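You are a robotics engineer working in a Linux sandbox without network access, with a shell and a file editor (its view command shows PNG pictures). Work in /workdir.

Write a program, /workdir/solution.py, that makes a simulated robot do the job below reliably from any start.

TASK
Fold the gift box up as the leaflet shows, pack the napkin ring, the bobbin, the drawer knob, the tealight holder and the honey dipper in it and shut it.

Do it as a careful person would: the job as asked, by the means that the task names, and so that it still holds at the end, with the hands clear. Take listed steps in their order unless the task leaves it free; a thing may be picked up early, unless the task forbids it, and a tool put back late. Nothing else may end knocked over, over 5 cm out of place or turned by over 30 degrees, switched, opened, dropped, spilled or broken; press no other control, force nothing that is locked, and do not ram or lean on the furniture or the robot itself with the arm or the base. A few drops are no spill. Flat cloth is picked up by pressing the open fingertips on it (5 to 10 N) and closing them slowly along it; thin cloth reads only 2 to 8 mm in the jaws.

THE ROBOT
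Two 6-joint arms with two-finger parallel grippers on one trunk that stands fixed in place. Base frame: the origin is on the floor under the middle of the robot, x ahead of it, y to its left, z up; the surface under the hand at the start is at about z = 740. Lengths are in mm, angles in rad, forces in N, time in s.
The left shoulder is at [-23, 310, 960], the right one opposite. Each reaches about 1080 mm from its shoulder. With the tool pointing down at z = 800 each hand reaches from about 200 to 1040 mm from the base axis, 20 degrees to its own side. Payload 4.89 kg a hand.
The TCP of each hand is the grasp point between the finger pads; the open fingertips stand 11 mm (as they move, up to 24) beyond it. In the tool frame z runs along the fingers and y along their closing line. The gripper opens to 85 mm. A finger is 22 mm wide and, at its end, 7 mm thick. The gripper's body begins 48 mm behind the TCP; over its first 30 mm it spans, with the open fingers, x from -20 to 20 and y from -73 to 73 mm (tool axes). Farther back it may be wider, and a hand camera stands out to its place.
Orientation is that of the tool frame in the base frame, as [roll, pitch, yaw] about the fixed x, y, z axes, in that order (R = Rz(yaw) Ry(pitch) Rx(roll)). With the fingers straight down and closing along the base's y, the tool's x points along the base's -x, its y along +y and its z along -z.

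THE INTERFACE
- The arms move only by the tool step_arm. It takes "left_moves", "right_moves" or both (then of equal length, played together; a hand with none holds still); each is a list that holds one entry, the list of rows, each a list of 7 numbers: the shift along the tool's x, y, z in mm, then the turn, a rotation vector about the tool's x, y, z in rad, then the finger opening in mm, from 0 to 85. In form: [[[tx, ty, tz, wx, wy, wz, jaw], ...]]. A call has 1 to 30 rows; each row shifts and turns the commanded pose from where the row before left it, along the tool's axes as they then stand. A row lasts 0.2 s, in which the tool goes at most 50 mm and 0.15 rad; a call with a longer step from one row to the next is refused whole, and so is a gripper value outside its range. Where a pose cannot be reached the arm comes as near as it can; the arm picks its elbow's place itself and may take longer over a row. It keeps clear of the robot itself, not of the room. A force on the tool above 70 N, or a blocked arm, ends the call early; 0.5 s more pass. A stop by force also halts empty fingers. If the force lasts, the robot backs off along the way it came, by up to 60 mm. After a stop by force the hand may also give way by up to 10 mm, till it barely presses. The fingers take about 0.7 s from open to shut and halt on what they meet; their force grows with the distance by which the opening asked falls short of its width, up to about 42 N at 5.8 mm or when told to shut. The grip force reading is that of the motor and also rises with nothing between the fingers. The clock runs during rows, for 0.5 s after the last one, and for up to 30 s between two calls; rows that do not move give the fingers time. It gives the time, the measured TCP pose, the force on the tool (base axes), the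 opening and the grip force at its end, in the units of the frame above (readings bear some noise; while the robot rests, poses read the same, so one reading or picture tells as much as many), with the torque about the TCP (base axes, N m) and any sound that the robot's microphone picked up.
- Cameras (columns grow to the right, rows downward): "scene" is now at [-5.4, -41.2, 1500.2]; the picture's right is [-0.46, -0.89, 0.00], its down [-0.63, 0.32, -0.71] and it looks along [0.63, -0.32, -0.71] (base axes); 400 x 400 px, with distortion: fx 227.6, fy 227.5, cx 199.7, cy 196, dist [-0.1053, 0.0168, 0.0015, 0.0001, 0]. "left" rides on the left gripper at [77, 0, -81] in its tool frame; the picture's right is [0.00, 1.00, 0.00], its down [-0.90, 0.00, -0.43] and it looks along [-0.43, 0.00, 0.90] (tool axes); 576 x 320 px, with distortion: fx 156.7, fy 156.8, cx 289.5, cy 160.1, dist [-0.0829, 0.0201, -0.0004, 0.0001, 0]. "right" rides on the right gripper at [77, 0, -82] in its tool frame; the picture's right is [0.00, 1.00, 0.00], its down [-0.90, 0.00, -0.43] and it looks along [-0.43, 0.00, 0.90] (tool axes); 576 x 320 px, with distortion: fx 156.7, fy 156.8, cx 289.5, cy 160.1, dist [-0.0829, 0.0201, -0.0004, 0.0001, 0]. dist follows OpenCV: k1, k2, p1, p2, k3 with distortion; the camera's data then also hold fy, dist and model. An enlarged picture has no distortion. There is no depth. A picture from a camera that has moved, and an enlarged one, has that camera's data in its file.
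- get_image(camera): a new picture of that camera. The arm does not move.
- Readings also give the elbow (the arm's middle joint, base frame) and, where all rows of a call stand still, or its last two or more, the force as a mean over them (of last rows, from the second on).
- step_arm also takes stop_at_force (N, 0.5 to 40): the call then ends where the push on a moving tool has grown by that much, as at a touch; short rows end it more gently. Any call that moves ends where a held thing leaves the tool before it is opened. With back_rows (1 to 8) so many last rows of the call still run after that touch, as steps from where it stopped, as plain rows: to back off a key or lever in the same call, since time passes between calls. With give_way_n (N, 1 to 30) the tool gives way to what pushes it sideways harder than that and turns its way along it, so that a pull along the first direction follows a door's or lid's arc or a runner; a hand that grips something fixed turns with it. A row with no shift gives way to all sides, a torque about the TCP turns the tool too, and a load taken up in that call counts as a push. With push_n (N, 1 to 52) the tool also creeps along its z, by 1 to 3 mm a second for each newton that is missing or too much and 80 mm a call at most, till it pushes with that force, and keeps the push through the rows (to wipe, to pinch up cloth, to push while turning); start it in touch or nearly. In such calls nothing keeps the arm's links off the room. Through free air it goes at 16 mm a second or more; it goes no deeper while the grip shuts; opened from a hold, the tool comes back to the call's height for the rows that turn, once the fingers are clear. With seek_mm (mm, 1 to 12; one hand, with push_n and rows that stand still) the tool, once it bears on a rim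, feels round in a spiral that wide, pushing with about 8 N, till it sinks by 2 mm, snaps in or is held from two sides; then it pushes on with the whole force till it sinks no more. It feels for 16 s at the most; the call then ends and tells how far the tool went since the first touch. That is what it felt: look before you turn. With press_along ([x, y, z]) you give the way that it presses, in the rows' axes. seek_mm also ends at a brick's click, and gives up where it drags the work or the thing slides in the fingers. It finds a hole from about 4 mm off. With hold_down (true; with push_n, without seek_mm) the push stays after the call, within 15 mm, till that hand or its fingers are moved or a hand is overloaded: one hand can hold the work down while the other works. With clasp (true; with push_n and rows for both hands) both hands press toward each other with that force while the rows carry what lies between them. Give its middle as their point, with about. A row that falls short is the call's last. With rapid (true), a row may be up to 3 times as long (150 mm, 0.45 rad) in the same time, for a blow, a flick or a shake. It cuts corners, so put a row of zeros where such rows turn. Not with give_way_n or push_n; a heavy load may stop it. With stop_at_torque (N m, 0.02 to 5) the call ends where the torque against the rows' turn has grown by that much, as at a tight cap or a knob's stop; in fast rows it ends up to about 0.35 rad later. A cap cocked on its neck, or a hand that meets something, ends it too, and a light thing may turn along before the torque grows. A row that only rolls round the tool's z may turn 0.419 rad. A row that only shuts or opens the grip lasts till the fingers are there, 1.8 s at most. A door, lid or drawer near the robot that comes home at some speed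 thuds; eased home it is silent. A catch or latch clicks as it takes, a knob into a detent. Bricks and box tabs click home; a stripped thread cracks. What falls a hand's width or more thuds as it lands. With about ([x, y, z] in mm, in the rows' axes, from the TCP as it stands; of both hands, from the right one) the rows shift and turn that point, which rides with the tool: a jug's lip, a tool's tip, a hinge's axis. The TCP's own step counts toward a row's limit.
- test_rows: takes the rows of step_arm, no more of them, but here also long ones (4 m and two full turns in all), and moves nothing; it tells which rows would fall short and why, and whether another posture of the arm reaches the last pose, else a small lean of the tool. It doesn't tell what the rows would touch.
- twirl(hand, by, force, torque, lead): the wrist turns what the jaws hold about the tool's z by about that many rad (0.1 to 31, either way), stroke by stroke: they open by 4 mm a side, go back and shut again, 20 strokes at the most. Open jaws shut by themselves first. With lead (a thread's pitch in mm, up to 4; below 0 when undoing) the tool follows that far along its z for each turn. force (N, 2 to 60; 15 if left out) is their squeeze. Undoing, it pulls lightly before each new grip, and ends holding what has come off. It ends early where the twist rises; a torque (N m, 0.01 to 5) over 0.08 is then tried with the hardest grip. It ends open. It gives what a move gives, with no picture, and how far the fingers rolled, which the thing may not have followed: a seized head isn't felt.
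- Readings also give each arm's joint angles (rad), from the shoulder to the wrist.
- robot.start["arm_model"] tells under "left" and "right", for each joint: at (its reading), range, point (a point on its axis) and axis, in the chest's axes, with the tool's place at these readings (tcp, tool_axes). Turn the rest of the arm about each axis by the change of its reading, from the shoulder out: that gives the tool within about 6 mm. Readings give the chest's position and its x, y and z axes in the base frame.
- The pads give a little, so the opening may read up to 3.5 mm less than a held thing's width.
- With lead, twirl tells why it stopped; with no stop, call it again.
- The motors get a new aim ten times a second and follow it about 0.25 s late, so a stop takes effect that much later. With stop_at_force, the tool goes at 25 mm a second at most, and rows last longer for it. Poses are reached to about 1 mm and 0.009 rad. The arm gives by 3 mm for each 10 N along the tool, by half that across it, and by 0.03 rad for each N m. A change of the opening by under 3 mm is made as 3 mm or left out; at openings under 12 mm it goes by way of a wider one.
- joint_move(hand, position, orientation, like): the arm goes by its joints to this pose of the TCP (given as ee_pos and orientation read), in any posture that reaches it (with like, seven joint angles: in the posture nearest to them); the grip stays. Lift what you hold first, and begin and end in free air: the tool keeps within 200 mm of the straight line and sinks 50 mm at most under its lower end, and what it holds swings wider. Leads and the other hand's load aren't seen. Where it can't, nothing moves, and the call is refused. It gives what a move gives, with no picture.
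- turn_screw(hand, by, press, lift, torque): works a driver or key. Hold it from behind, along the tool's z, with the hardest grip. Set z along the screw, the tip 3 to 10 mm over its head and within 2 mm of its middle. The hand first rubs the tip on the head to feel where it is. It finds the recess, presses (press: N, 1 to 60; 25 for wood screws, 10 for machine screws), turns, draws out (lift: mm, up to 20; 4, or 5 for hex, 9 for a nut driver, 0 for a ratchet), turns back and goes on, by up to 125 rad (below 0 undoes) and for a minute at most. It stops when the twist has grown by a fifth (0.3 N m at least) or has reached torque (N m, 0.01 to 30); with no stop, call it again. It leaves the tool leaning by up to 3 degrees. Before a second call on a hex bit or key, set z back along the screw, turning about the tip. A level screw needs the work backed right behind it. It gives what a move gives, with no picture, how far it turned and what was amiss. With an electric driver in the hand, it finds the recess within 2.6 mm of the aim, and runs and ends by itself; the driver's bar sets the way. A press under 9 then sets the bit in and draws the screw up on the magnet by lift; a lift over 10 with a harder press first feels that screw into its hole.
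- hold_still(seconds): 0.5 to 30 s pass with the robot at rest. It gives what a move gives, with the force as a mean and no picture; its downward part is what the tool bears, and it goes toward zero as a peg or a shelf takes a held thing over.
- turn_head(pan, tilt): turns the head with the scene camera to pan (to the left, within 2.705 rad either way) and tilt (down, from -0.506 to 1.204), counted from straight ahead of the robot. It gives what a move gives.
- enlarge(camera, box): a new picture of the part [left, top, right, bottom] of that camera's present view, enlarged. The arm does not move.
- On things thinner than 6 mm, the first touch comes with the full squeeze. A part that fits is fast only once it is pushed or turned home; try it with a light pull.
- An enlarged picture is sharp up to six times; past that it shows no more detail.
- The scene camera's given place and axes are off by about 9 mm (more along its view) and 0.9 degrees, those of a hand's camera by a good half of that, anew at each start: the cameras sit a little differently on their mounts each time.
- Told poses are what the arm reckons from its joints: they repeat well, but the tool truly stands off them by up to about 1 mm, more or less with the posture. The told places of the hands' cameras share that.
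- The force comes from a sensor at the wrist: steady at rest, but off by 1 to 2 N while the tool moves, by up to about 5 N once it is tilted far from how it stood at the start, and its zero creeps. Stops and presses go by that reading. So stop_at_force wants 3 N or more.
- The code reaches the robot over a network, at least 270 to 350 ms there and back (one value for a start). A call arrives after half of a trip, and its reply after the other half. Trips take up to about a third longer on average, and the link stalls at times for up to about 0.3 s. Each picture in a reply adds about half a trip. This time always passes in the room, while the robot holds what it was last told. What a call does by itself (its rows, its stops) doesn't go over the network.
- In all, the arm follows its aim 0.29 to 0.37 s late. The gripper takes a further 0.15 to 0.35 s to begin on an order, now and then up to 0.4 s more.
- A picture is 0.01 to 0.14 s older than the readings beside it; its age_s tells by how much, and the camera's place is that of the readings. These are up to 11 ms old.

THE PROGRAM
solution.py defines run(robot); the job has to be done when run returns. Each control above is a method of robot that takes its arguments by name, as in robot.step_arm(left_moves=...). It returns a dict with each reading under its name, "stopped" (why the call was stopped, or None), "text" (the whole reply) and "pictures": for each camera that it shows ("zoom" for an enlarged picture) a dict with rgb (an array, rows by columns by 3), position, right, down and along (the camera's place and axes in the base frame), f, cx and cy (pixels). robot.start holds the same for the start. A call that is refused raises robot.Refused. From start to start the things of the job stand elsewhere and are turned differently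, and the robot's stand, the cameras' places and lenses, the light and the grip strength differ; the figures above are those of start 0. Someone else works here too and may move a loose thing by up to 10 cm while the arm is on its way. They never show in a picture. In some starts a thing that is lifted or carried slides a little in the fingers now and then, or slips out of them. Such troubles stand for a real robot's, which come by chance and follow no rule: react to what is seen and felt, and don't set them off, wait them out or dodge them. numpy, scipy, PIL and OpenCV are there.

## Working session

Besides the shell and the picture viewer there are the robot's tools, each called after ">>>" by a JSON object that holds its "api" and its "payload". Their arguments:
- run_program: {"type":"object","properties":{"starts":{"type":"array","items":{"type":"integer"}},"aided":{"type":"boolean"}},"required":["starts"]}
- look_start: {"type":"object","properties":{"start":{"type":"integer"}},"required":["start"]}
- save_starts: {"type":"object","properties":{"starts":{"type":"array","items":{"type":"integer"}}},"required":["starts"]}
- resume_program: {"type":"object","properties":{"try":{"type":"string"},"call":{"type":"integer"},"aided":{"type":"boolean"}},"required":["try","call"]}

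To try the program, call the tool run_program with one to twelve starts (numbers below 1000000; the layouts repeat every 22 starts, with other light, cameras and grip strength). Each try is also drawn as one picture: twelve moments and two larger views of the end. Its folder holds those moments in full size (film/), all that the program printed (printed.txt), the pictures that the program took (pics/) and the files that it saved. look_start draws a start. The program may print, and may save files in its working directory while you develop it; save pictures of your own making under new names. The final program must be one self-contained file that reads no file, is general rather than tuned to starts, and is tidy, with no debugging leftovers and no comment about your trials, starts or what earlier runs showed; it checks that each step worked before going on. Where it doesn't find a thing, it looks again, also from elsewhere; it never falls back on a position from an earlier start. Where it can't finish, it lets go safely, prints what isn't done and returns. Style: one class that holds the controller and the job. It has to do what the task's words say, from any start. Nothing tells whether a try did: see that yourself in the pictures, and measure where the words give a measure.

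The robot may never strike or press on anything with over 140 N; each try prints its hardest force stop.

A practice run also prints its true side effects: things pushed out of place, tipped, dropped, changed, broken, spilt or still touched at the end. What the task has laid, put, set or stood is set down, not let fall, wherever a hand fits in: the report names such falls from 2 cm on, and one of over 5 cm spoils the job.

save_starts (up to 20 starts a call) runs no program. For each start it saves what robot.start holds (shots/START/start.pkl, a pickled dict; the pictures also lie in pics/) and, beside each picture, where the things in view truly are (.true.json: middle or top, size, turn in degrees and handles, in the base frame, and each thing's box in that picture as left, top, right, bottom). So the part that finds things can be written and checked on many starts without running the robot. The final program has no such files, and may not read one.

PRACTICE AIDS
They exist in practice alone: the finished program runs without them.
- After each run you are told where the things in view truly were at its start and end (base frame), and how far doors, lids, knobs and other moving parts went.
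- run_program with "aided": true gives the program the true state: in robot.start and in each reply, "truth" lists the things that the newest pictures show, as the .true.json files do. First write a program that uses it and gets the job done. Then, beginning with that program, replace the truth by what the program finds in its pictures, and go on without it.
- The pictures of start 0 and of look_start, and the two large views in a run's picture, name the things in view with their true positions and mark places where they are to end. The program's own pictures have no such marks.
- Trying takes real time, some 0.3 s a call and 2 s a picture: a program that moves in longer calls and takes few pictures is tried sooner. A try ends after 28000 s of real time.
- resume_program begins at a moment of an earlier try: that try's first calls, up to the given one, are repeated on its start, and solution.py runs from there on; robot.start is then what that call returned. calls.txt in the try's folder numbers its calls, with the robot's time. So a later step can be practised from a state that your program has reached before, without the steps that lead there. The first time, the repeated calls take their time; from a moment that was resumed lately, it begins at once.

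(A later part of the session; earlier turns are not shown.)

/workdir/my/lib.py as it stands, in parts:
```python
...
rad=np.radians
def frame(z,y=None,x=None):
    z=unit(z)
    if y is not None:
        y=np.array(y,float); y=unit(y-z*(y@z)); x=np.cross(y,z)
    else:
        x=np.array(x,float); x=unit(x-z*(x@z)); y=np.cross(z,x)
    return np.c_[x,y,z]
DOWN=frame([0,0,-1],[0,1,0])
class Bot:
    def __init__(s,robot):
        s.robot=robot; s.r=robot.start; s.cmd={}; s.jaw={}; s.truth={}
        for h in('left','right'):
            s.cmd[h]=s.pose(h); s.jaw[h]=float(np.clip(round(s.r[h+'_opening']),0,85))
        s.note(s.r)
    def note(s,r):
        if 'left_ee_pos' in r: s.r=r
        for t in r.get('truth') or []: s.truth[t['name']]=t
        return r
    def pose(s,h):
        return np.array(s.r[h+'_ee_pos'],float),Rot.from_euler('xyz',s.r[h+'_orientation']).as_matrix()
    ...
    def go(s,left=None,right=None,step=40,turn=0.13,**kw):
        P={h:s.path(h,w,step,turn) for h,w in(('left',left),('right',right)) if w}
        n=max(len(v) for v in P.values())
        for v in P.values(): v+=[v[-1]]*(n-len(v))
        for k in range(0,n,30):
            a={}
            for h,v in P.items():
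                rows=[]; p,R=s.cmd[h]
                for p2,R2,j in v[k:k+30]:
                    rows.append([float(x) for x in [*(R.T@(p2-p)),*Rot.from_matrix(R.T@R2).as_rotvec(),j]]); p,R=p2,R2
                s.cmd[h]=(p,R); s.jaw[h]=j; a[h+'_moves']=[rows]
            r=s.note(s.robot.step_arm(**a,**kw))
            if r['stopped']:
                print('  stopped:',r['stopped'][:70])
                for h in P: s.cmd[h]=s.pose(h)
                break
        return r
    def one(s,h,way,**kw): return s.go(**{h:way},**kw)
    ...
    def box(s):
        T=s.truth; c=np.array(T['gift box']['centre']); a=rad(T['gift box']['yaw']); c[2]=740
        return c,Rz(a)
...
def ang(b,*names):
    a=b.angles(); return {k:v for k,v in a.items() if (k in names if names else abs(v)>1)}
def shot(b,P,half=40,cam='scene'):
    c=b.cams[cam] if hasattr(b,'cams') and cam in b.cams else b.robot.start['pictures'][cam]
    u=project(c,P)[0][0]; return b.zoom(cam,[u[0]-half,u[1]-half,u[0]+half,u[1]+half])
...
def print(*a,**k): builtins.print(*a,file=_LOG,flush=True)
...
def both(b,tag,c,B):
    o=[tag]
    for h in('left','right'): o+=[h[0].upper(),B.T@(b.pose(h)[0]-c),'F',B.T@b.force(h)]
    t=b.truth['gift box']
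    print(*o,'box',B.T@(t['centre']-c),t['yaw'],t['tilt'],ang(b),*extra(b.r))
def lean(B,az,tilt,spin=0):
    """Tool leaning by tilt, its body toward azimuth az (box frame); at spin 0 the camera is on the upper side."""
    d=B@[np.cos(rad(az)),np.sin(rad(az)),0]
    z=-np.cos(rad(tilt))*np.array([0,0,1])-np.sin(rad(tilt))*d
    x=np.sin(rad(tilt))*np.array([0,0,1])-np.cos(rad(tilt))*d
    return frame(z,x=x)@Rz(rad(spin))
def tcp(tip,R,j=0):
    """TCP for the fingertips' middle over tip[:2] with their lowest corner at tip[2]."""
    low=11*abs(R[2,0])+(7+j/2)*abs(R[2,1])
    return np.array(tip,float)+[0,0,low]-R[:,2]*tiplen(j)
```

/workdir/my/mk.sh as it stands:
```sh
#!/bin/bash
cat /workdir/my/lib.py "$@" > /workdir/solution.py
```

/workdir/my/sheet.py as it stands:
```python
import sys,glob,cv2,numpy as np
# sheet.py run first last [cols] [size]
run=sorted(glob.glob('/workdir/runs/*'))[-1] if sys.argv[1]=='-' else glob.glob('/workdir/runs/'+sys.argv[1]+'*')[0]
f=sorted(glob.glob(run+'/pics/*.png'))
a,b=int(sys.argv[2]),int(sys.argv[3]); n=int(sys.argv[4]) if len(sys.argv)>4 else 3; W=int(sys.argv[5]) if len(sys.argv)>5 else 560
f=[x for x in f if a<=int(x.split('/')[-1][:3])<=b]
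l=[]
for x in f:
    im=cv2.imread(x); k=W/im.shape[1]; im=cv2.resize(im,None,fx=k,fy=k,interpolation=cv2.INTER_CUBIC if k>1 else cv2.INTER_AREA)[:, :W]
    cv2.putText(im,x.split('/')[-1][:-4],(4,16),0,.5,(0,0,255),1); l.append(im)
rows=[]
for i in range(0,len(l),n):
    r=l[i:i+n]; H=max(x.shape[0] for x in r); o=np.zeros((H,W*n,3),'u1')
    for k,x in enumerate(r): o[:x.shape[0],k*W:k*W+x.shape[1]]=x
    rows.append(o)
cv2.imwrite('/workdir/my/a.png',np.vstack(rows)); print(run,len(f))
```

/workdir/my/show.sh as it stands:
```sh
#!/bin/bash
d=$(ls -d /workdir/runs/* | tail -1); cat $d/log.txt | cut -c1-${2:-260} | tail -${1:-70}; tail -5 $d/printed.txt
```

>>> {"api": "run_program", "payload": {"starts": [9], "aided": true}}

```text
start 9: the program ran to its end; ended at 147 s after 29 calls; force stops 0; side effects: none; picture: runs/008_start9/film.png
truly, at the start (base frame, mm): gift box middle [656.0, -215.0, 742.0], turned -4.0 degrees; napkin ring middle [686.0, -600.0, 751.0], turned -24.0 degrees; gift box inside top [656.0, -213.0, 743.0], turned -4.0 degrees; bobbin middle [755.0, -498.0, 752.0], turned 56.0 degrees; drawer knob middle [551.0, -522.0, 752.0], turned -133.0 degrees; tealight holder middle [901.0, -409.0, 751.0], turned -116.0 degrees; honey dipper middle [863.0, -489.0, 751.0], turned 11.0 degrees; gift box left back ear middle [543.0, -82.0, 742.0], turned to -0.0 degrees (shut 90.0, open 0.0); gift box left side middle [535.0, -207.0, 742.0], turned to -0.0 degrees (shut 90.0, open 0.0); gift box left lid wing middle [561.0, 41.0, 741.0], turned to 0.0 degrees (shut 90.0, open 0.0); gift box back wall middle [664.0, -89.0, 742.0], turned to -0.1 degrees (shut 90.0, open 0.0); gift box lid middle [671.0, 31.0, 741.0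], turned to 0.1 degrees (shut 90.0, open 0.0); gift box left front ear middle [527.0, -334.0, 742.0], turned to -0.0 degrees (shut 90.0, open 0.0); gift box inner wall middle [644.0, -394.0, 742.0], turned to 0.0 degrees (shut 90.0, open 0.0); gift box wall top middle [646.0, -367.0, 742.0], turned to 0.0 degrees (shut 90.0, open 0.0); gift box front wall middle [648.0, -340.0, 742.0], turned to -0.0 degrees (shut 90.0, open 0.0)
truly, at the end (base frame, mm): gift box middle [657.0, -216.0, 742.0], turned -4.0 degrees; napkin ring middle [686.0, -600.0, 751.0], turned -24.0 degrees; gift box inside top [657.0, -214.0, 743.0], turned -4.0 degrees; bobbin middle [755.0, -498.0, 752.0], turned 56.0 degrees; drawer knob middle [551.0, -522.0, 752.0], turned -133.0 degrees; honey dipper middle [863.0, -489.0, 751.0], turned 11.0 degrees; gift box front wall middle [648.0, -341.0, 742.0], turned to 0.0 degrees (shut 90.0, open 0.0); gift box wall top middle [646.0, -368.0, 742.0], turned to -0.0 degrees (shut 90.0, open 0.0); gift box left side middle [536.0, -208.0, 742.0], turned to 1.3 degrees (shut 90.0, open 0.0); gift box inner wall middle [645.0, -395.0, 742.0], turned to -0.0 degrees (shut 90.0, open 0.0); gift box right front ear middle [768.0, -351.0, 742.0], turned to 0.0 degrees (shut 90.0, open 0.0); gift box left back ear middle [545.0, -83.0, 742.0], turned to -0.0 degrees (shut 90.0, open 0.0); gift box right side middle [777.0, -224.0, 742.0], turned to 0.0 degrees (shut 90.0, open 0.0); gift box left front ear middle [528.0, -335.0, 742.0], turned to 0.0 degrees (shut 90.0, open 0.0); gift box back wall middle [665.0, -90.0, 741.0], turned to -0.0 degrees (shut 90.0, open 0.0); gift box right back ear middle [785.0, -99.0, 742.0], turned to 0.0 degrees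 (shut 90.0, open 0.0)
truly, parts that move: gift box left back ear turns from 90 (shut) to 0 (open) degrees: -0 at the start, -0 to -0 on the way, -0 at the end; gift box left side turns from 90 (shut) to 0 (open) degrees: -0 at the start, -0 to 1.3 on the way, 1.3 at the end; gift box left lid wing turns from 90 (shut) to 0 (open) degrees: 0 at the start, 0 to 0 on the way, 0 at the end; gift box back wall turns from 90 (shut) to 0 (open) degrees: -0.1 at the start, -0.1 to 0 on the way, -0 at the end; gift box lid turns from 90 (shut) to 0 (open) degrees: 0.1 at the start, 0.1 to 0.1 on the way, 0.1 at the end; gift box left front ear turns from 90 (shut) to 0 (open) degrees: -0 at the start, -0 to -0 on the way, 0 at the end; gift box inner wall turns from 90 (shut) to 0 (open) degrees: 0 at the start, 0 to 0 on the way, -0 at the end; gift box wall top turns from 90 (shut) to 0 (open) degrees: 0 at the start, 0 to 0 on the way, -0 at the end
```

```bash
cd /workdir; my/show.sh
```

```text
hold L [-165.8   40.   200.1] F [-0.3 -0.3  0.4] R [ 12.4 -44.7  23.5] F [-8.3  0.1 23.1] box [0. 0. 1.] -4.0 0 {}
  stopped: stopped in row 5 (left hand): the force on the tool changed by as much
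table L [-165.9   20.    24.2] F [ 0.1 -0.3  0.6] R [ 12.5 -44.7  23.5] F [-8.5  0.2 25.4] box [0. 0. 1.] -4.0 0 {}
  stopped: stopped in row 12 (left hand): the force on the tool changed by as muc
edge L [-156.    20.3   24.8] F [-0.3 -0.3  0.5] R [ 12.6 -44.7  23.5] F [-8.   0.1 24.9] box [0. 0. 1.] -4.0 0 {}
x0 -155.9938028835072
pre L [-155.6   20.    24.4] F [-1.7  0.4  0.9] R [ 12.6 -44.7  23.5] F [-8.   0.1 25.4] box [0. 0. 1.] -4.0 0 {}
arc5 L [-154.3   19.5   29.3] F [-0.8 -0.3  0. ] R [ 12.7 -44.8  23.5] F [-8.7  0.4 25.6] box [0. 0. 1.] -4.0 0 {'left side': 1.3}
arc10 L [-153.4   18.9   33.2] F [ 0.5  0.4 -0.1] R [ 12.7 -44.8  23.5] F [-8.   0.3 25.1] box [0. 0. 1.] -4.0 0 {'left side': 1.3}
arc20 L [-151.8   19.3   40.9] F [-0.9  0.1 -0.2] R [ 12.8 -44.8  23.5] F [-7.8  0.2 24.8] box [0. 0. 1.] -4.0 0 {'left side': 1.3}
arc30 L [-148.3   20.2   48.5] F [-0.7 -0.   0.6] R [ 12.8 -44.8  23.5] F [-7.3  0.1 25.3] box [0. 0. 1.] -4.0 0 {'left side': 1.3}
arc45 L [-141.3   19.5   58.2] F [-0.3 -0.8  0.9] R [ 12.8 -44.8  23.5] F [-7.3 -0.  25.5] box [0. 0. 1.] -4.0 0 {'left side': 1.3}
arc60 L [-130.6   18.9   66. ] F [-0.2 -0.4  0.1] R [ 12.9 -44.8  23.5] F [-7.4  0.2 25.3] box [0. 0. 1.] -4.0 0 {'left side': 1.3}
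push L [-108.7   19.8   58.2] F [-0.8  0.2  0.6] R [ 12.9 -44.8  23.5] F [-6.9  0.4 25.2] box [0. 0. 1.] -4.0 0 {'left side': 1.3}
back L [-159.4   19.1   39.1] F [0.7 0.8 0.7] R [ 13.1 -45.   23.5] F [-6.9  0.1 25.5] box [0. 0. 1.] -4.0 0 {'left side': 1.3}
{'left side': 1.3}
push L [-94.9  19.7  58.7] F [ 0.1 -0.4  0. ] R [ 13.3 -45.1  23.5] F [-5.9 -0.  25. ] box [0. 0. 1.] -4.0 0 {'left side': 1.3}
back L [-159.6   19.5   38.7] F [0.3 0.2 0.3] R [ 13.3 -45.1  23.5] F [-5.8  0.4 24.6] box [0. 0. 1.] -4.0 0 {'left side': 1.3}
{'left side': 1.3}
push L [-77.6  20.1  51.9] F [ 0.2 -0.3  0.7] R [ 13.5 -45.1  23.5] F [-5.4  0.3 24.8] box [1.  0.1 1. ] -4.0 0 {'left side': 1.3}
back L [-159.2   19.4   39.2] F [ 0.9 -0.3  0.5] R [ 13.6 -45.1  23.5] F [-5.4  0.3 24.8] box [1.  0.1 1. ] -4.0 0 {'left side': 1.3}
{'left side': 1.3}
push L [-63.5  19.7  41.3] F [-1.1 -0.4  0.2] R [ 13.8 -44.7  23.6] F [-5.  -0.2 25.3] box [1.  0.1 1. ] -4.0 0 {'left side': 1.3}
back L [-159.4   19.5   39. ] F [0.1 0.6 0.8] R [ 13.8 -44.7  23.6] F [-4.6  0.1 24.8] box [1.  0.1 1. ] -4.0 0 {'left side': 1.3}
{'left side': 1.3}
{'left side': 1.3}
{'left side': 1.3}
```

```bash
cd /workdir; cat > my/e3.py <<'E'
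def run(robot):
    b=Bot(robot); c,B=b.box(); W=lambda x,y,z:c+B@[x,y,z]; S=lambda t:both(b,t,c,B)
    RR=lean(B,-80,40,90); RL=frame([0,0,-1],x=-B[:,0])
    b.go(left=[(W(-165,20,200),RL,0)],right=[(W(30,-60,200),RR,0),(tcp(W(10,-30,8),RR),)])
    b.one('right',[(None,)]*4,push_n=25,hold_down=True,press_along=list(RR.T@[0,0,-1])); S('hold')
    h='left'; P=lambda:B.T@(b.pose(h)[0]-c)
    b.one(h,[(W(-165,20,32),)]); b.one(h,[(W(-165,20,10),)],step=3,stop_at_force=3); z0=b.pose(h)[0][2]-740; S('table')
    b.one(h,[(W(-160,20,z0+0.3),)])
    al=list(RL.T@B[:,0])
    b.one(h,[(None,)]*3,push_n=7,press_along=al); S('edge'); b.cmd[h]=b.pose(h)
    for t in (2,2,3,4,5,6,6):
        b.one(h,[(b.cmd[h][0]+[0,0,t],)],step=1,push_n=7,press_along=al); S('up'); b.cmd[h]=b.pose(h)
        if P()[0]>-125: break
    shot(b,W(-60,0,20))
    for x,z in ((-125,30),(-109,35),(-95,35),(-78,28),(-65,18)):
        b.one(h,[(W(x,20,z0+z),)],step=4); S('push')
        b.one(h,[(W(-160,20,z0+15),)],step=4); S('back')
        b.note(robot.hold_still(seconds=10)); print(ang(b))
    b.go(left=[(W(-165,40,200),)],right=[(W(20,-70,200),)]); print(ang(b))
    b.note(robot.hold_still(seconds=30)); print(ang(b))
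    shot(b,W(-60,0,20))
E
my/mk.sh my/e3.py
```

```text
(no output)
```

>>> {"api": "run_program", "payload": {"starts": [9], "aided": true}}

```text
start 9: the program ran to its end; ended at 158 s after 31 calls; force stops 0; side effects: none; picture: runs/009_start9/film.png
truly, at the start (base frame, mm): gift box middle [656.0, -215.0, 742.0], turned -4.0 degrees; napkin ring middle [686.0, -600.0, 751.0], turned -24.0 degrees; gift box inside top [656.0, -213.0, 743.0], turned -4.0 degrees; bobbin middle [755.0, -498.0, 752.0], turned 56.0 degrees; drawer knob middle [551.0, -522.0, 752.0], turned -133.0 degrees; tealight holder middle [901.0, -409.0, 751.0], turned -116.0 degrees; honey dipper middle [863.0, -489.0, 751.0], turned 11.0 degrees; gift box left back ear middle [543.0, -82.0, 742.0], turned to -0.0 degrees (shut 90.0, open 0.0); gift box left side middle [535.0, -207.0, 742.0], turned to -0.0 degrees (shut 90.0, open 0.0); gift box left lid wing middle [561.0, 41.0, 741.0], turned to 0.0 degrees (shut 90.0, open 0.0); gift box back wall middle [664.0, -89.0, 742.0], turned to -0.1 degrees (shut 90.0, open 0.0); gift box lid middle [671.0, 31.0, 741.0], turned to 0.1 degrees (shut 90.0, open 0.0); gift box left front ear middle [527.0, -334.0, 742.0], turned to -0.0 degrees (shut 90.0, open 0.0); gift box inner wall middle [644.0, -394.0, 742.0], turned to 0.0 degrees (shut 90.0, open 0.0); gift box wall top middle [646.0, -367.0, 742.0], turned to 0.0 degrees (shut 90.0, open 0.0); gift box front wall middle [648.0, -340.0, 742.0], turned to -0.0 degrees (shut 90.0, open 0.0)
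truly, at the end (base frame, mm): gift box middle [657.0, -215.0, 742.0], turned -4.0 degrees; napkin ring middle [686.0, -600.0, 751.0], turned -24.0 degrees; gift box inside top [657.0, -214.0, 743.0], turned -4.0 degrees; bobbin middle [755.0, -498.0, 752.0], turned 56.0 degrees; drawer knob middle [551.0, -522.0, 752.0], turned -133.0 degrees; honey dipper middle [863.0, -489.0, 751.0], turned 11.0 degrees; gift box front wall middle [648.0, -341.0, 742.0], turned to 0.0 degrees (shut 90.0, open 0.0); gift box wall top middle [646.0, -368.0, 742.0], turned to -0.0 degrees (shut 90.0, open 0.0); gift box left side middle [537.0, -207.0, 742.0], turned to 1.1 degrees (shut 90.0, open 0.0); gift box inner wall middle [644.0, -395.0, 742.0], turned to -0.0 degrees (shut 90.0, open 0.0); gift box right front ear middle [768.0, -351.0, 742.0], turned to 0.0 degrees (shut 90.0, open 0.0); gift box right side middle [777.0, -224.0, 742.0], turned to 0.0 degrees (shut 90.0, open 0.0); gift box left back ear middle [545.0, -82.0, 742.0], turned to 0.0 degrees (shut 90.0, open 0.0); gift box left front ear middle [528.0, -334.0, 742.0], turned to 0.0 degrees (shut 90.0, open 0.0); gift box back wall middle [666.0, -90.0, 742.0], turned to -0.0 degrees (shut 90.0, open 0.0); gift box right back ear middle [786.0, -99.0, 742.0], turned to 0.0 degrees (shut 90.0, open 0.0)
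truly, parts that move: gift box left back ear turns from 90 (shut) to 0 (open) degrees: -0 at the start, -0 to -0 on the way, 0 at the end; gift box left side turns from 90 (shut) to 0 (open) degrees: -0 at the start, -0 to 2.3 on the way, 1.1 at the end; gift box left lid wing turns from 90 (shut) to 0 (open) degrees: 0 at the start, 0 to 0 on the way, 0 at the end; gift box back wall turns from 90 (shut) to 0 (open) degrees: -0.1 at the start, -0.1 to 0 on the way, -0 at the end; gift box lid turns from 90 (shut) to 0 (open) degrees: 0.1 at the start, 0.1 to 0.1 on the way, 0.1 at the end; gift box left front ear turns from 90 (shut) to 0 (open) degrees: -0 at the start, -0 to -0 on the way, 0 at the end; gift box inner wall turns from 90 (shut) to 0 (open) degrees: 0 at the start, 0 to 0 on the way, -0 at the end; gift box wall top turns from 90 (shut) to 0 (open) degrees: 0 at the start, 0 to 0 on the way, -0 at the end
```

```bash
cd /workdir; my/show.sh
```

```text
hold L [-165.9   20.2  200.7] F [ 0.1 -0.2  0.8] R [ 12.2 -45.   23.5] F [-8.   0.  23.1] box [0. 0. 1.] -4.0 0 {}
  stopped: stopped in row 5 (left hand): the force on the tool changed by as much
table L [-166.    19.6   24.3] F [-0.1 -0.1  0.4] R [ 12.3 -45.1  23.5] F [-8.3  0.1 25.1] box [0. 0. 1.] -4.0 0 {}
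edge L [-155.4   20.3   24.2] F [-4.7 -1.1  0.3] R [ 12.5 -45.   23.5] F [-7.7  0.2 25.6] box [0. 0. 1.] -4.0 0 {}
up L [-154.8   20.6   25.3] F [-3.9  0.4  0.4] R [ 13.2 -45.2  23.2] F [-6.6 -0.7 24.7] box [1.  0.1 1. ] -4.0 0 {}
up L [-154.1   20.6   26.6] F [-5.9 -0.5 -0.3] R [ 13.4 -45.2  23.2] F [-5.5 -0.2 24.1] box [1.  0.1 1. ] -4.0 0 {'left side': 2.3}
up L [-151.2   20.8   30.7] F [-0.4 -0.   0.2] R [ 13.6 -45.2  23.2] F [-5.1 -0.1 24.3] box [1.  0.1 1. ] -4.0 0 {'left side': 1.1}
up L [-143.4   20.5   35.1] F [0.5 0.1 1. ] R [ 13.6 -45.2  23.2] F [-5.5 -0.3 24.8] box [1.  0.1 1. ] -4.0 0 {'left side': 1.1}
up L [-132.9   20.3   40.7] F [-1.3  0.9  0.8] R [ 13.6 -45.2  23.2] F [-5.  -0.  24.5] box [1.  0.1 1. ] -4.0 0 {'left side': 1.1}
up L [-124.8   19.9   46.4] F [0.3 0.1 0.9] R [ 13.6 -45.2  23.2] F [-4.8 -0.3 24.5] box [1.  0.1 1. ] -4.0 0 {'left side': 1.1}
push L [-125.2   20.    54.2] F [ 0.1 -0.6  0.1] R [ 13.6 -45.2  23.2] F [-4.6 -0.  24.4] box [1.  0.1 1. ] -4.0 0 {'left side': 1.1}
back L [-160.2   20.5   39.2] F [ 0.6 -0.1  1.2] R [ 13.7 -45.2  23.2] F [-5.  -0.5 24.5] box [1.  0.1 1. ] -4.0 0 {'left side': 1.1}
{'left side': 1.1}
push L [-109.5   20.4   58.6] F [ 0.2 -0.1  0.8] R [ 13.7 -45.4  23.4] F [-4.1 -0.1 24.5] box [1.  0.1 1. ] -4.0 0 {'left side': 1.1}
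back L [-159.6   19.8   39.3] F [0.2 0.9 1.3] R [ 13.7 -45.4  23.4] F [-4.3 -0.2 24.3] box [1.  0.1 1. ] -4.0 0 {'left side': 1.1}
{'left side': 1.1}
push L [-95.4  20.2  59.5] F [-0.4 -0.   0. ] R [ 13.8 -45.3  23.4] F [-4.  -0.4 24.6] box [1.  0.1 1. ] -4.0 0 {'left side': 1.1}
back L [-159.9   20.    39.6] F [ 0.  -0.4  0.7] R [ 13.8 -45.3  23.4] F [-4.   0.3 24.5] box [1.  0.1 1. ] -4.0 0 {'left side': 1.1}
{'left side': 1.1}
push L [-78.4  20.7  52.1] F [-0.9  0.   0.4] R [ 13.8 -45.3  23.4] F [-3.6 -0.3 24.5] box [1.  0.1 1. ] -4.0 0 {'left side': 1.1}
back L [-160.    20.3   39.6] F [0.3 1.1 0.8] R [ 13.9 -45.3  23.4] F [-3.4  0.1 24.5] box [1.  0.1 1. ] -4.0 0 {'left side': 1.1}
{'left side': 1.1}
push L [-64.2  20.   41.7] F [0.2 0.3 1.2] R [ 13.9 -45.4  23.4] F [-3.8 -0.3 24.7] box [1.  0.1 1. ] -4.0 0 {'left side': 1.1}
back L [-159.8   20.1   39. ] F [0.4 0.1 0.7] R [ 13.9 -45.4  23.4] F [-3.4 -0.3 24.1] box [2.  0.1 1. ] -4.0 0 {'left side': 1.1}
{'left side': 1.1}
{'left side': 1.1}
{'left side': 1.1}
```

```bash
cd /workdir; cat > my/e4.py <<'E'
def run(robot):
    b=Bot(robot); c,B=b.box(); W=lambda x,y,z:c+B@[x,y,z]; S=lambda t:both(b,t,c,B)
    RR=lean(B,-80,30,90); RL=lean(B,180,45,0)
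    b.go(left=[(W(-265,120,200),RL,0)],right=[(W(30,30,200),RR,0),(tcp(W(10,70,8),RR),)])
    dn=list(RR.T@[0,0,-1])
    b.one('right',[(None,)]*4,push_n=12,press_along=dn); S('hold')
    b.one('right',[(b.cmd['right'][0]+[-95,0,0],)],step=5,push_n=12,press_along=dn); S('dragged'); b.cmd['right']=b.pose('right')
    c,B=b.box()
    b.one('right',[(b.cmd['right'][0]+[0,0,20],),(tcp(W(10,-30,20),RR),),(tcp(W(10,-30,8),RR),)])
    b.one('right',[(None,)]*4,push_n=20,press_along=dn,hold_down=True); S('hold')
    h='left'; RL=lean(B,180,45,0)
    def at(x,z): return W(x,20,z)-RL[:,2]*23.8-RL[:,0]*11   # upper corner of the tip
    def M(t):
        b.note(robot.hold_still(seconds=1)); S(t); print('    T',B.T@np.array(b.r['left_wrist_torque'])*1000)
    b.one(h,[(at(-170,50),RL),(at(-170,-16),),(at(-138,-16),)]); M('under')
    shot(b,W(-100,0,20))
    def pt(t,r=40): return at(-96.5-r*np.cos(rad(t))-1.5*np.sin(rad(t)),1.5+r*np.sin(rad(t))-1.5*np.cos(rad(t)))
    for t in (-7,-3,0,5,10,20):
        b.one(h,[(pt(t),)],step=2); M('t%d'%t)
    b.one(h,[(at(-138,-16),)],step=2); M('back')
    for top in (45,70,90,120,150):
        b.one(h,[(pt(t,38),) for t in range(0,top+1,5)],step=4); M('top%d'%top)
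        b.one(h,[(pt(t,38),) for t in range(top,-1,-5)],step=4); M('back')
    shot(b,W(-60,0,20))
    b.note(robot.hold_still(seconds=30)); print(ang(b))
    b.go(left=[(W(-205,40,100),)],right=[(W(20,-70,200),)]); print(ang(b))
    b.note(robot.hold_still(seconds=30)); print(ang(b))
E
my/mk.sh my/e4.py
```

```text
(no output)
```

>>> {"api": "run_program", "payload": {"starts": [9], "aided": true}}

```text
start 9: the program ran to its end; ended at 185 s after 48 calls; force stops 0; side effects: none; picture: runs/010_start9/film.png
truly, at the start (base frame, mm): gift box middle [656.0, -215.0, 742.0], turned -4.0 degrees; napkin ring middle [686.0, -600.0, 751.0], turned -24.0 degrees; gift box inside top [656.0, -213.0, 743.0], turned -4.0 degrees; bobbin middle [755.0, -498.0, 752.0], turned 56.0 degrees; drawer knob middle [551.0, -522.0, 752.0], turned -133.0 degrees; tealight holder middle [901.0, -409.0, 751.0], turned -116.0 degrees; honey dipper middle [863.0, -489.0, 751.0], turned 11.0 degrees; gift box left back ear middle [543.0, -82.0, 742.0], turned to -0.0 degrees (shut 90.0, open 0.0); gift box left side middle [535.0, -207.0, 742.0], turned to -0.0 degrees (shut 90.0, open 0.0); gift box left lid wing middle [561.0, 41.0, 741.0], turned to 0.0 degrees (shut 90.0, open 0.0); gift box back wall middle [664.0, -89.0, 742.0], turned to -0.1 degrees (shut 90.0, open 0.0); gift box lid middle [671.0, 31.0, 741.0], turned to 0.1 degrees (shut 90.0, open 0.0); gift box left front ear middle [527.0, -334.0, 742.0], turned to -0.0 degrees (shut 90.0, open 0.0); gift box inner wall middle [644.0, -394.0, 742.0], turned to 0.0 degrees (shut 90.0, open 0.0); gift box wall top middle [646.0, -367.0, 742.0], turned to 0.0 degrees (shut 90.0, open 0.0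); gift box front wall middle [648.0, -340.0, 742.0], turned to -0.0 degrees (shut 90.0, open 0.0)
truly, at the end (base frame, mm): gift box middle [657.0, -215.0, 742.0], turned -4.0 degrees; napkin ring middle [686.0, -600.0, 751.0], turned -24.0 degrees; gift box inside top [657.0, -213.0, 743.0], turned -4.0 degrees; bobbin middle [755.0, -498.0, 752.0], turned 56.0 degrees; drawer knob middle [551.0, -522.0, 752.0], turned -133.0 degrees; tealight holder middle [901.0, -409.0, 751.0], turned -116.0 degrees; honey dipper middle [863.0, -489.0, 751.0], turned 11.0 degrees; gift box front wall middle [649.0, -340.0, 742.0], turned to 0.0 degrees (shut 90.0, open 0.0); gift box wall top middle [647.0, -367.0, 742.0], turned to -0.0 degrees (shut 90.0, open 0.0); gift box inner wall middle [645.0, -394.0, 742.0], turned to -0.0 degrees (shut 90.0, open 0.0); gift box right front ear middle [769.0, -350.0, 742.0], turned to 0.0 degrees (shut 90.0, open 0.0); gift box right side middle [777.0, -222.0, 742.0], turned to 0.0 degrees (shut 90.0, open 0.0); gift box left front ear middle [528.0, -334.0, 742.0], turned to 0.0 degrees (shut 90.0, open 0.0); gift box left side middle [537.0, -207.0, 742.0], turned to 0.0 degrees (shut 90.0, open 0.0); gift box back wall middle [665.0, -89.0, 741.0], turned to -0.0 degrees (shut 90.0, open 0.0); gift box right back ear middle [785.0, -98.0, 742.0], turned to 0.0 degrees (shut 90.0, open 0.0)
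truly, parts that move: gift box left back ear turns from 90 (shut) to 0 (open) degrees: -0 at the start, -0 to -0 on the way, -0 at the end; gift box left side turns from 90 (shut) to 0 (open) degrees: -0 at the start, -0 to -0 on the way, 0 at the end; gift box left lid wing turns from 90 (shut) to 0 (open) degrees: 0 at the start, 0 to 0 on the way, 0 at the end; gift box back wall turns from 90 (shut) to 0 (open) degrees: -0.1 at the start, -0.1 to 0 on the way, -0 at the end; gift box lid turns from 90 (shut) to 0 (open) degrees: 0.1 at the start, 0.1 to 0.1 on the way, 0.1 at the end; gift box left front ear turns from 90 (shut) to 0 (open) degrees: -0 at the start, -0 to -0 on the way, 0 at the end; gift box inner wall turns from 90 (shut) to 0 (open) degrees: 0 at the start, 0 to 0 on the way, -0 at the end; gift box wall top turns from 90 (shut) to 0 (open) degrees: 0 at the start, 0 to 0 on the way, -0 at the end
```

```bash
cd /workdir; my/show.sh;  python3 my/sheet.py - 1 200 3 500
```

```text
hold L [-249.   120.3  215.4] F [ 0.7 -1.3 -3. ] R [-14.  -49.3 204.8] F [-0.9 -0.3  0.7] box [0. 0. 2.] -4.0 0 {}
dragged L [-249.   120.4  215.5] F [ 1.  -1.  -2.5] R [ -79.4 -104.7  136.2] F [-1.2  0.   1.2] box [0. 0. 2.] -4.0 0 {}
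hold L [-249.   120.5  215.5] F [-0.1 -1.5 -4.1] R [ 13.8 -41.8  25.8] F [-6.6 -2.3 15.6] box [0. 0. 1.] -4.0 0 {}
under L [-246.3  105.2  182.1] F [ 0.  -0.3 -3.7] R [ 13.9 -41.8  25.7] F [-6.4 -2.7 19.4] box [0. 0. 1.] -4.0 0 {}
    T [ -96.7 -337.6   70. ]
t-7 L [-245.7  101.5  192.8] F [ 0.8 -0.7 -4.5] R [ 13.9 -41.8  25.7] F [-6.1 -2.3 19.3] box [0. 0. 1.] -4.0 0 {}
    T [ -88.8 -306.9   40. ]
t-3 L [-245.7  101.4  195.4] F [ 0.1 -0.3 -4.6] R [ 14.  -41.8  25.7] F [-5.9 -2.6 19.1] box [0. 0. 1.] -4.0 0 {}
    T [-123.1 -389.5   50. ]
t0 L [-245.9  100.5  197.7] F [ 0.5 -1.2 -4.8] R [ 14.  -41.8  25.7] F [-5.6 -2.8 19.6] box [0. 0. 1.] -4.0 0 {}
    T [ -44.7 -364.   100. ]
t5 L [-246.   100.3  201.1] F [ 0.6 -1.6 -4.7] R [ 14.  -41.7  25.7] F [-5.7 -2.5 19.5] box [0. 0. 1.] -4.0 0 {}
    T [   3.8 -340.6  130. ]
t10 L [-246.5   99.1  203.9] F [ 0.4 -0.9 -5. ] R [ 14.  -41.7  25.7] F [-5.5 -2.6 19. ] box [0. 0. 1.] -4.0 0 {}
    T [ -72.6 -396.    80. ]
t20 L [-245.4   96.4  210.6] F [ 0.8 -0.2 -4.2] R [ 14.1 -41.7  25.7] F [-5.4 -2.6 19.3] box [-0.1  1.   1. ] -4.0 0 {}
    T [-110.2 -288.4   10. ]
back L [-247.4  105.1  181.8] F [ 0.2 -1.1 -3.6] R [ 14.2 -41.7  25.7] F [-4.8 -2.4 19.4] box [-0.1  1.   1. ] -4.0 0 {}
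    T [  11.6 -309.9  130. ]
top45 L [-239.1   86.8  222.4] F [ 0.3 -1.3 -4.7] R [ 14.2 -41.7  25.7] F [-4.7 -2.1 19.3] box [-0.1  1.   1. ] -4.0 0 {}
    T [ -23.4 -382.6  130. ]
back L [-245.3   99.2  197.5] F [-0.  -0.8 -3.9] R [ 14.5 -41.6  25.7] F [-5.1 -2.3 18.9] box [0.9 1.1 1. ] -4.0 0 {}
    T [ -45.4 -354.   110. ]
top70 L [-228.9   76.3  230.5] F [-0.3 -0.7 -4.5] R [ 14.6 -41.5  25.7] F [-4.1 -2.1 19.3] box [0.9 1.1 1. ] -4.0 0 {}
    T [ -90.4 -427.3   90. ]
back L [-245.3   99.2  196.9] F [ 0.6 -1.2 -4.4] R [ 14.6 -41.5  25.7] F [-4.8 -2.  18.9] box [0.9 1.1 1. ] -4.0 0 {}
    T [ -16.9 -332.   120. ]
top90 L [-219.4   67.7  232.2] F [-0.2 -0.4 -4.5] R [ 14.7 -41.5  25.7] F [-4.2 -2.  19.2] box [0.9 1.1 1. ] -4.0 0 {}
    T [-111.1 -418.8   70. ]
back L [-245.3   99.3  197.6] F [ 0.8 -0.2 -3.9] R [ 14.7 -41.5  25.7] F [-4.5 -1.8 18.9] box [0.9 1.1 1. ] -4.0 0 {}
    T [ -91.6 -267.    20. ]
top120 L [-204.4   56.7  226.6] F [ 0.  -0.5 -3.5] R [ 14.8 -41.5  25.7] F [-3.9 -1.8 19. ] box [0.9 1.1 1. ] -4.0 0 {}
    T [ -58.9 -304.8   60. ]
back L [-245.5   99.2  197.8] F [ 0.4 -0.7 -4.3] R [ 14.9 -41.5  25.7] F [-3.8 -1.5 18.9] box [0.9 1.1 1. ] -4.0 0 {}
    T [ -56.1 -344.8   90. ]
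top150 L [-191.5   51.8  212.1] F [-0.2 -0.5 -3.7] R [ 15.  -41.4  25.7] F [-3.2 -1.4 19.2] box [0.9 1.1 1. ] -4.0 0 {}
    T [ -55.4 -354.7   90. ]
back L [-244.8   99.5  197.3] F [ 1.  -0.6 -3.8] R [ 15.  -41.4  25.7] F [-3.2 -1.5 19. ] box [0.9 1.1 1. ] -4.0 0 {}
    T [ -53.8 -234.3   60. ]
{}
{}
{}
/workdir/runs/010_start9 2
```

View /workdir/my/a.png

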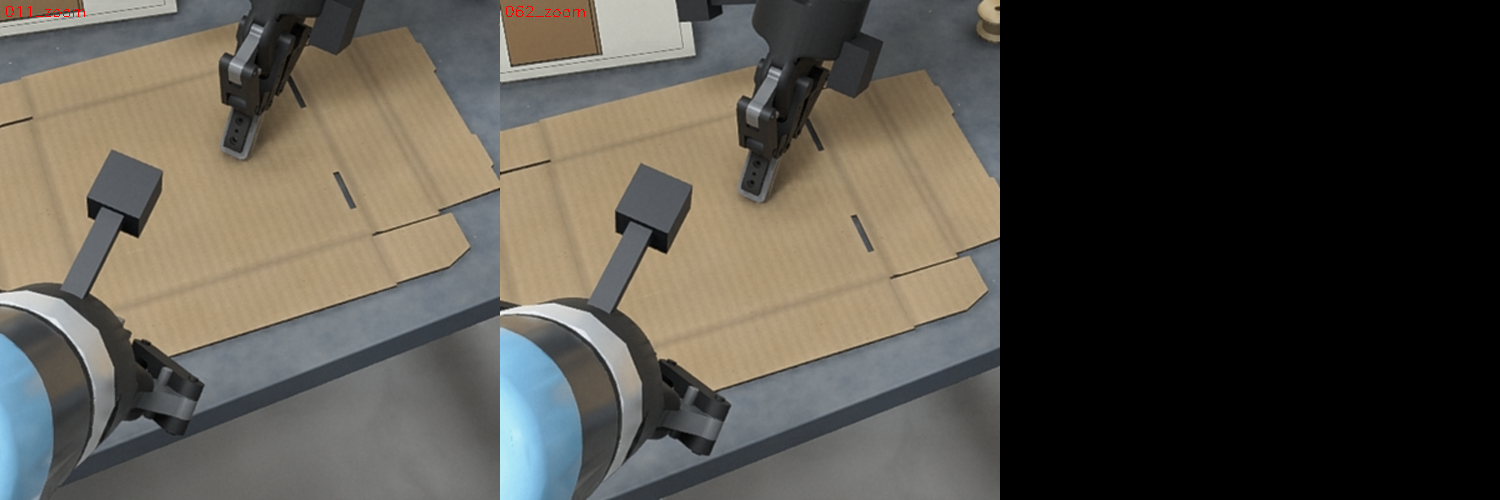

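```bash
cd /workdir; python3 - <<'E'
s=open('/workdir/my/lib.py').read()
s=s.replace("""            if r['stopped']:
""","""            short=[l for l in r['text'].split('\\n') if 'out of reach' in l or 'fall short' in l or 'fell short' in l]
            if short:
                print('  SHORT',short)
                for h in P: s.cmd[h]=s.pose(h)
                if s.strict: raise RuntimeError(short[0])
                break
            if r['stopped']:
""").replace("class Bot:\n","class Bot:\n    strict=True\n")
open('/workdir/my/lib.py','w').write(s)
s=open('/workdir/my/e4.py').read()
s=s.replace("b.go(left=[(W(-265,120,200),RL,0)],right=[(W(30,30,200),RR,0),(tcp(W(10,70,8),RR),)])","b.go(left=[([450,250,1000],DOWN,0)]); b.go(right=[(W(30,30,200),RR,0),(tcp(W(10,70,8),RR),)])")
s=s.replace("b.one(h,[(at(-170,50),RL)","b.one(h,[(at(-170,150),RL),(at(-170,50),RL)")
open('/workdir/my/e4.py','w').write(s)
E
my/mk.sh my/e4.py
```

```text
(no output)
```

>>> {"api": "run_program", "payload": {"starts": [9], "aided": true}}

```text
start 9: the program crashed; ended at 25 s after 7 calls; force stops 0; side effects: gift box is still touched; picture: runs/011_start9/film.png
truly, at the start (base frame, mm): gift box middle [656.0, -215.0, 742.0], turned -4.0 degrees; napkin ring middle [686.0, -600.0, 751.0], turned -24.0 degrees; gift box inside top [656.0, -213.0, 743.0], turned -4.0 degrees; bobbin middle [755.0, -498.0, 752.0], turned 56.0 degrees; drawer knob middle [551.0, -522.0, 752.0], turned -133.0 degrees; tealight holder middle [901.0, -409.0, 751.0], turned -116.0 degrees; honey dipper middle [863.0, -489.0, 751.0], turned 11.0 degrees; gift box left back ear middle [543.0, -82.0, 742.0], turned to -0.0 degrees (shut 90.0, open 0.0); gift box left side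 middle [535.0, -207.0, 742.0], turned to -0.0 degrees (shut 90.0, open 0.0); gift box left lid wing middle [561.0, 41.0, 741.0], turned to 0.0 degrees (shut 90.0, open 0.0); gift box back wall middle [664.0, -89.0, 742.0], turned to -0.1 degrees (shut 90.0, open 0.0); gift box lid middle [671.0, 31.0, 741.0], turned to 0.1 degrees (shut 90.0, open 0.0); gift box left front ear middle [527.0, -334.0, 742.0], turned to -0.0 degrees (shut 90.0, open 0.0); gift box inner wall middle [644.0, -394.0, 742.0], turned to 0.0 degrees (shut 90.0, open 0.0); gift box wall top middle [646.0, -367.0, 742.0], turned to 0.0 degrees (shut 90.0, open 0.0); gift box front wall middle [648.0, -340.0, 742.0], turned to -0.0 degrees (shut 90.0, open 0.0)
truly, at the end (base frame, mm): gift box middle [569.0, -213.0, 741.0], turned -4.0 degrees; napkin ring middle [686.0, -600.0, 751.0], turned -24.0 degrees; gift box inside top [569.0, -211.0, 743.0], turned -4.0 degrees; bobbin middle [755.0, -498.0, 752.0], turned 56.0 degrees; drawer knob middle [551.0, -522.0, 752.0], turned -133.0 degrees; tealight holder middle [901.0, -409.0, 751.0], turned -116.0 degrees; honey dipper middle [863.0, -489.0, 751.0], turned 11.0 degrees; gift box front wall middle [560.0, -339.0, 742.0], turned to 0.1 degrees (shut 90.0, open 0.0); gift box wall top middle [558.0, -366.0, 742.0], turned to -0.0 degrees (shut 90.0, open 0.0); gift box right side middle [690.0, -222.0, 742.0], turned to 0.0 degrees (shut 90.0, open 0.0); gift box left side middle [449.0, -205.0, 742.0], turned to 0.0 degrees (shut 90.0, open 0.0); gift box inner wall middle [557.0, -393.0, 742.0], turned to -0.0 degrees (shut 90.0, open 0.0); gift box right front ear middle [680.0, -349.0, 742.0], turned to 0.0 degrees (shut 90.0, open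 0.0); gift box left front ear middle [440.0, -332.0, 742.0], turned to 0.0 degrees (shut 90.0, open 0.0); gift box back wall middle [578.0, -88.0, 741.0], turned to 0.0 degrees (shut 90.0, open 0.0); gift box left back ear middle [458.0, -80.0, 742.0], turned to 0.0 degrees (shut 90.0, open 0.0)
truly, parts that move: gift box left back ear turns from 90 (shut) to 0 (open) degrees: -0 at the start, -0 to -0 on the way, 0 at the end; gift box left side turns from 90 (shut) to 0 (open) degrees: -0 at the start, -0 to -0 on the way, 0 at the end; gift box left lid wing turns from 90 (shut) to 0 (open) degrees: 0 at the start, 0 to 0 on the way, 0 at the end; gift box back wall turns from 90 (shut) to 0 (open) degrees: -0.1 at the start, -0.1 to 0 on the way, 0 at the end; gift box lid turns from 90 (shut) to 0 (open) degrees: 0.1 at the start, -0 to 0.1 on the way, -0 at the end; gift box left front ear turns from 90 (shut) to 0 (open) degrees: -0 at the start, -0 to -0 on the way, 0 at the end; gift box inner wall turns from 90 (shut) to 0 (open) degrees: 0 at the start, 0 to 0 on the way, -0 at the end; gift box wall top turns from 90 (shut) to 0 (open) degrees: 0 at the start, 0 to 0 on the way, -0 at the end
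Traceback (most recent call last):
  File "solution.py", line 153, in run
    b.one(h,[(at(-170,150),RL),(at(-170,50),RL),(at(-170,-16),),(at(-138,-16),)]); M('under')
    ~~~~~^^^^^^^^^^^^^^^^^^^^^^^^^^^^^^^^^^^^^^^^^^^^^^^^^^^^^^^^^^^^^^^^^^^^^^^^
  File "solution.py", line 64, in one
    def one(s,h,way,**kw): return s.go(**{h:way},**kw)
                                  ~~~~^^^^^^^^^^^^^^^^
  File "solution.py", line 57, in go
    if s.strict: raise RuntimeError(short[0])
                 ^^^^^^^^^^^^^^^^^^^^^^^^^^^^
RuntimeError: left hand out of reach, approached as far as the arm can: row 19 (row 19: joint 6 at its end (1 is at the shoulder); short by 12.0 mm and 0.087 rad)
```

```bash
cd /workdir; my/show.sh 70 400
```

```text
hold L [-238.5  449.1  260.4] F [ 0.2 -0.7  0.9] R [11.1 58.6 24.7] F [-4.7 -0.6 12.3] box [0. 0. 1.] -4.0 0 {}
dragged L [-238.2  449.   260.3] F [ 0.2 -0.7  0.6] R [-81.8  52.1  24.5] F [ 3.5 -1.8 11.1] box [-86.9  -4.1   1. ] -4.0 0 {}
hold L [-151.6  453.1  260.4] F [-0.2 -1.   1.1] R [  9.5 -41.5  24.3] F [-6.2  0.3 20.7] box [0. 0. 1.] -4.0 0 {}
  SHORT ['left hand out of reach, approached as far as the arm can: row 19 (row 19: joint 6 at its end (1 is at the shoulder); short by 12.0 mm and 0.087 rad)']
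                                  ~~~~^^^^^^^^^^^^^^^^
  File "solution.py", line 57, in go
    if s.strict: raise RuntimeError(short[0])
                 ^^^^^^^^^^^^^^^^^^^^^^^^^^^^
RuntimeError: left hand out of reach, approached as far as the arm can: row 19 (row 19: joint 6 at its end (1 is at the shoulder); short by 12.0 mm and 0.087 rad)
```

```bash
cd /workdir; python3 - <<'E'
s=open('/workdir/my/e4.py').read()
s=s.replace("h='left'; RL=lean(B,180,45,0)","h='left'; RL=lean(B,180,45,180)").replace("-RL[:,0]*11","+RL[:,0]*11")
open('/workdir/my/e4.py','w').write(s)
E
my/mk.sh my/e4.py
```

```text
(no output)
```

>>> {"api": "run_program", "payload": {"starts": [9], "aided": true}}

```text
start 9: the program ran to its end; ended at 191 s after 49 calls; force stops 0; side effects: none; picture: runs/012_start9/film.png
truly, at the start (base frame, mm): gift box middle [656.0, -215.0, 742.0], turned -4.0 degrees; napkin ring middle [686.0, -600.0, 751.0], turned -24.0 degrees; gift box inside top [656.0, -213.0, 743.0], turned -4.0 degrees; bobbin middle [755.0, -498.0, 752.0], turned 56.0 degrees; drawer knob middle [551.0, -522.0, 752.0], turned -133.0 degrees; tealight holder middle [901.0, -409.0, 751.0], turned -116.0 degrees; honey dipper middle [863.0, -489.0, 751.0], turned 11.0 degrees; gift box left back ear middle [543.0, -82.0, 742.0], turned to -0.0 degrees (shut 90.0, open 0.0); gift box left side middle [535.0, -207.0, 742.0], turned to -0.0 degrees (shut 90.0, open 0.0); gift box left lid wing middle [561.0, 41.0, 741.0], turned to 0.0 degrees (shut 90.0, open 0.0); gift box back wall middle [664.0, -89.0, 742.0], turned to -0.1 degrees (shut 90.0, open 0.0); gift box lid middle [671.0, 31.0, 741.0], turned to 0.1 degrees (shut 90.0, open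 0.0); gift box left front ear middle [527.0, -334.0, 742.0], turned to -0.0 degrees (shut 90.0, open 0.0); gift box inner wall middle [644.0, -394.0, 742.0], turned to 0.0 degrees (shut 90.0, open 0.0); gift box wall top middle [646.0, -367.0, 742.0], turned to 0.0 degrees (shut 90.0, open 0.0); gift box front wall middle [648.0, -340.0, 742.0], turned to -0.0 degrees (shut 90.0, open 0.0)
truly, at the end (base frame, mm): gift box middle [571.0, -214.0, 742.0], turned -5.0 degrees; napkin ring middle [686.0, -600.0, 751.0], turned -24.0 degrees; gift box inside top [571.0, -212.0, 743.0], turned -5.0 degrees; bobbin middle [755.0, -498.0, 752.0], turned 56.0 degrees; drawer knob middle [551.0, -522.0, 752.0], turned -133.0 degrees; honey dipper middle [863.0, -489.0, 751.0], turned 11.0 degrees; gift box left side middle [469.0, -206.0, 765.0], turned to 77.9 degrees (shut 90.0, open 0.0); gift box left back ear middle [479.0, -81.0, 765.0], turned to -1.2 degrees (shut 90.0, open 0.0); gift box front wall middle [561.0, -339.0, 742.0], turned to 0.0 degrees (shut 90.0, open 0.0); gift box wall top middle [559.0, -366.0, 742.0], turned to -0.0 degrees (shut 90.0, open 0.0); gift box left front ear middle [459.0, -333.0, 765.0], turned to -1.2 degrees (shut 90.0, open 0.0); gift box inner wall middle [556.0, -393.0, 742.0], turned to -0.0 degrees (shut 90.0, open 0.0); gift box right front ear middle [681.0, -350.0, 742.0], turned to 0.0 degrees (shut 90.0, open 0.0); gift box right side middle [691.0, -223.0, 742.0], turned to 0.0 degrees (shut 90.0, open 0.0); gift box back wall middle [581.0, -88.0, 742.0], turned to 0.0 degrees (shut 90.0, open 0.0); gift box left lid wing middle [480.0, 44.0, 742.0], turned to 0.0 degrees (shut 90.0, open 0.0)
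truly, parts that move: gift box left back ear turns from 90 (shut) to 0 (open) degrees: -0 at the start, -3.9 to -0 on the way, -1.2 at the end; gift box left side turns from 90 (shut) to 0 (open) degrees: -0 at the start, -0 to 136.4 on the way, 77.9 at the end; gift box left lid wing turns from 90 (shut) to 0 (open) degrees: 0 at the start, 0 to 0 on the way, 0 at the end; gift box back wall turns from 90 (shut) to 0 (open) degrees: -0.1 at the start, -0.1 to 0 on the way, 0 at the end; gift box lid turns from 90 (shut) to 0 (open) degrees: 0.1 at the start, -0 to 0.1 on the way, -0 at the end; gift box left front ear turns from 90 (shut) to 0 (open) degrees: -0 at the start, -3.9 to -0 on the way, -1.2 at the end; gift box inner wall turns from 90 (shut) to 0 (open) degrees: 0 at the start, 0 to 0 on the way, -0 at the end; gift box wall top turns from 90 (shut) to 0 (open) degrees: 0 at the start, 0 to 0 on the way, -0 at the end
```

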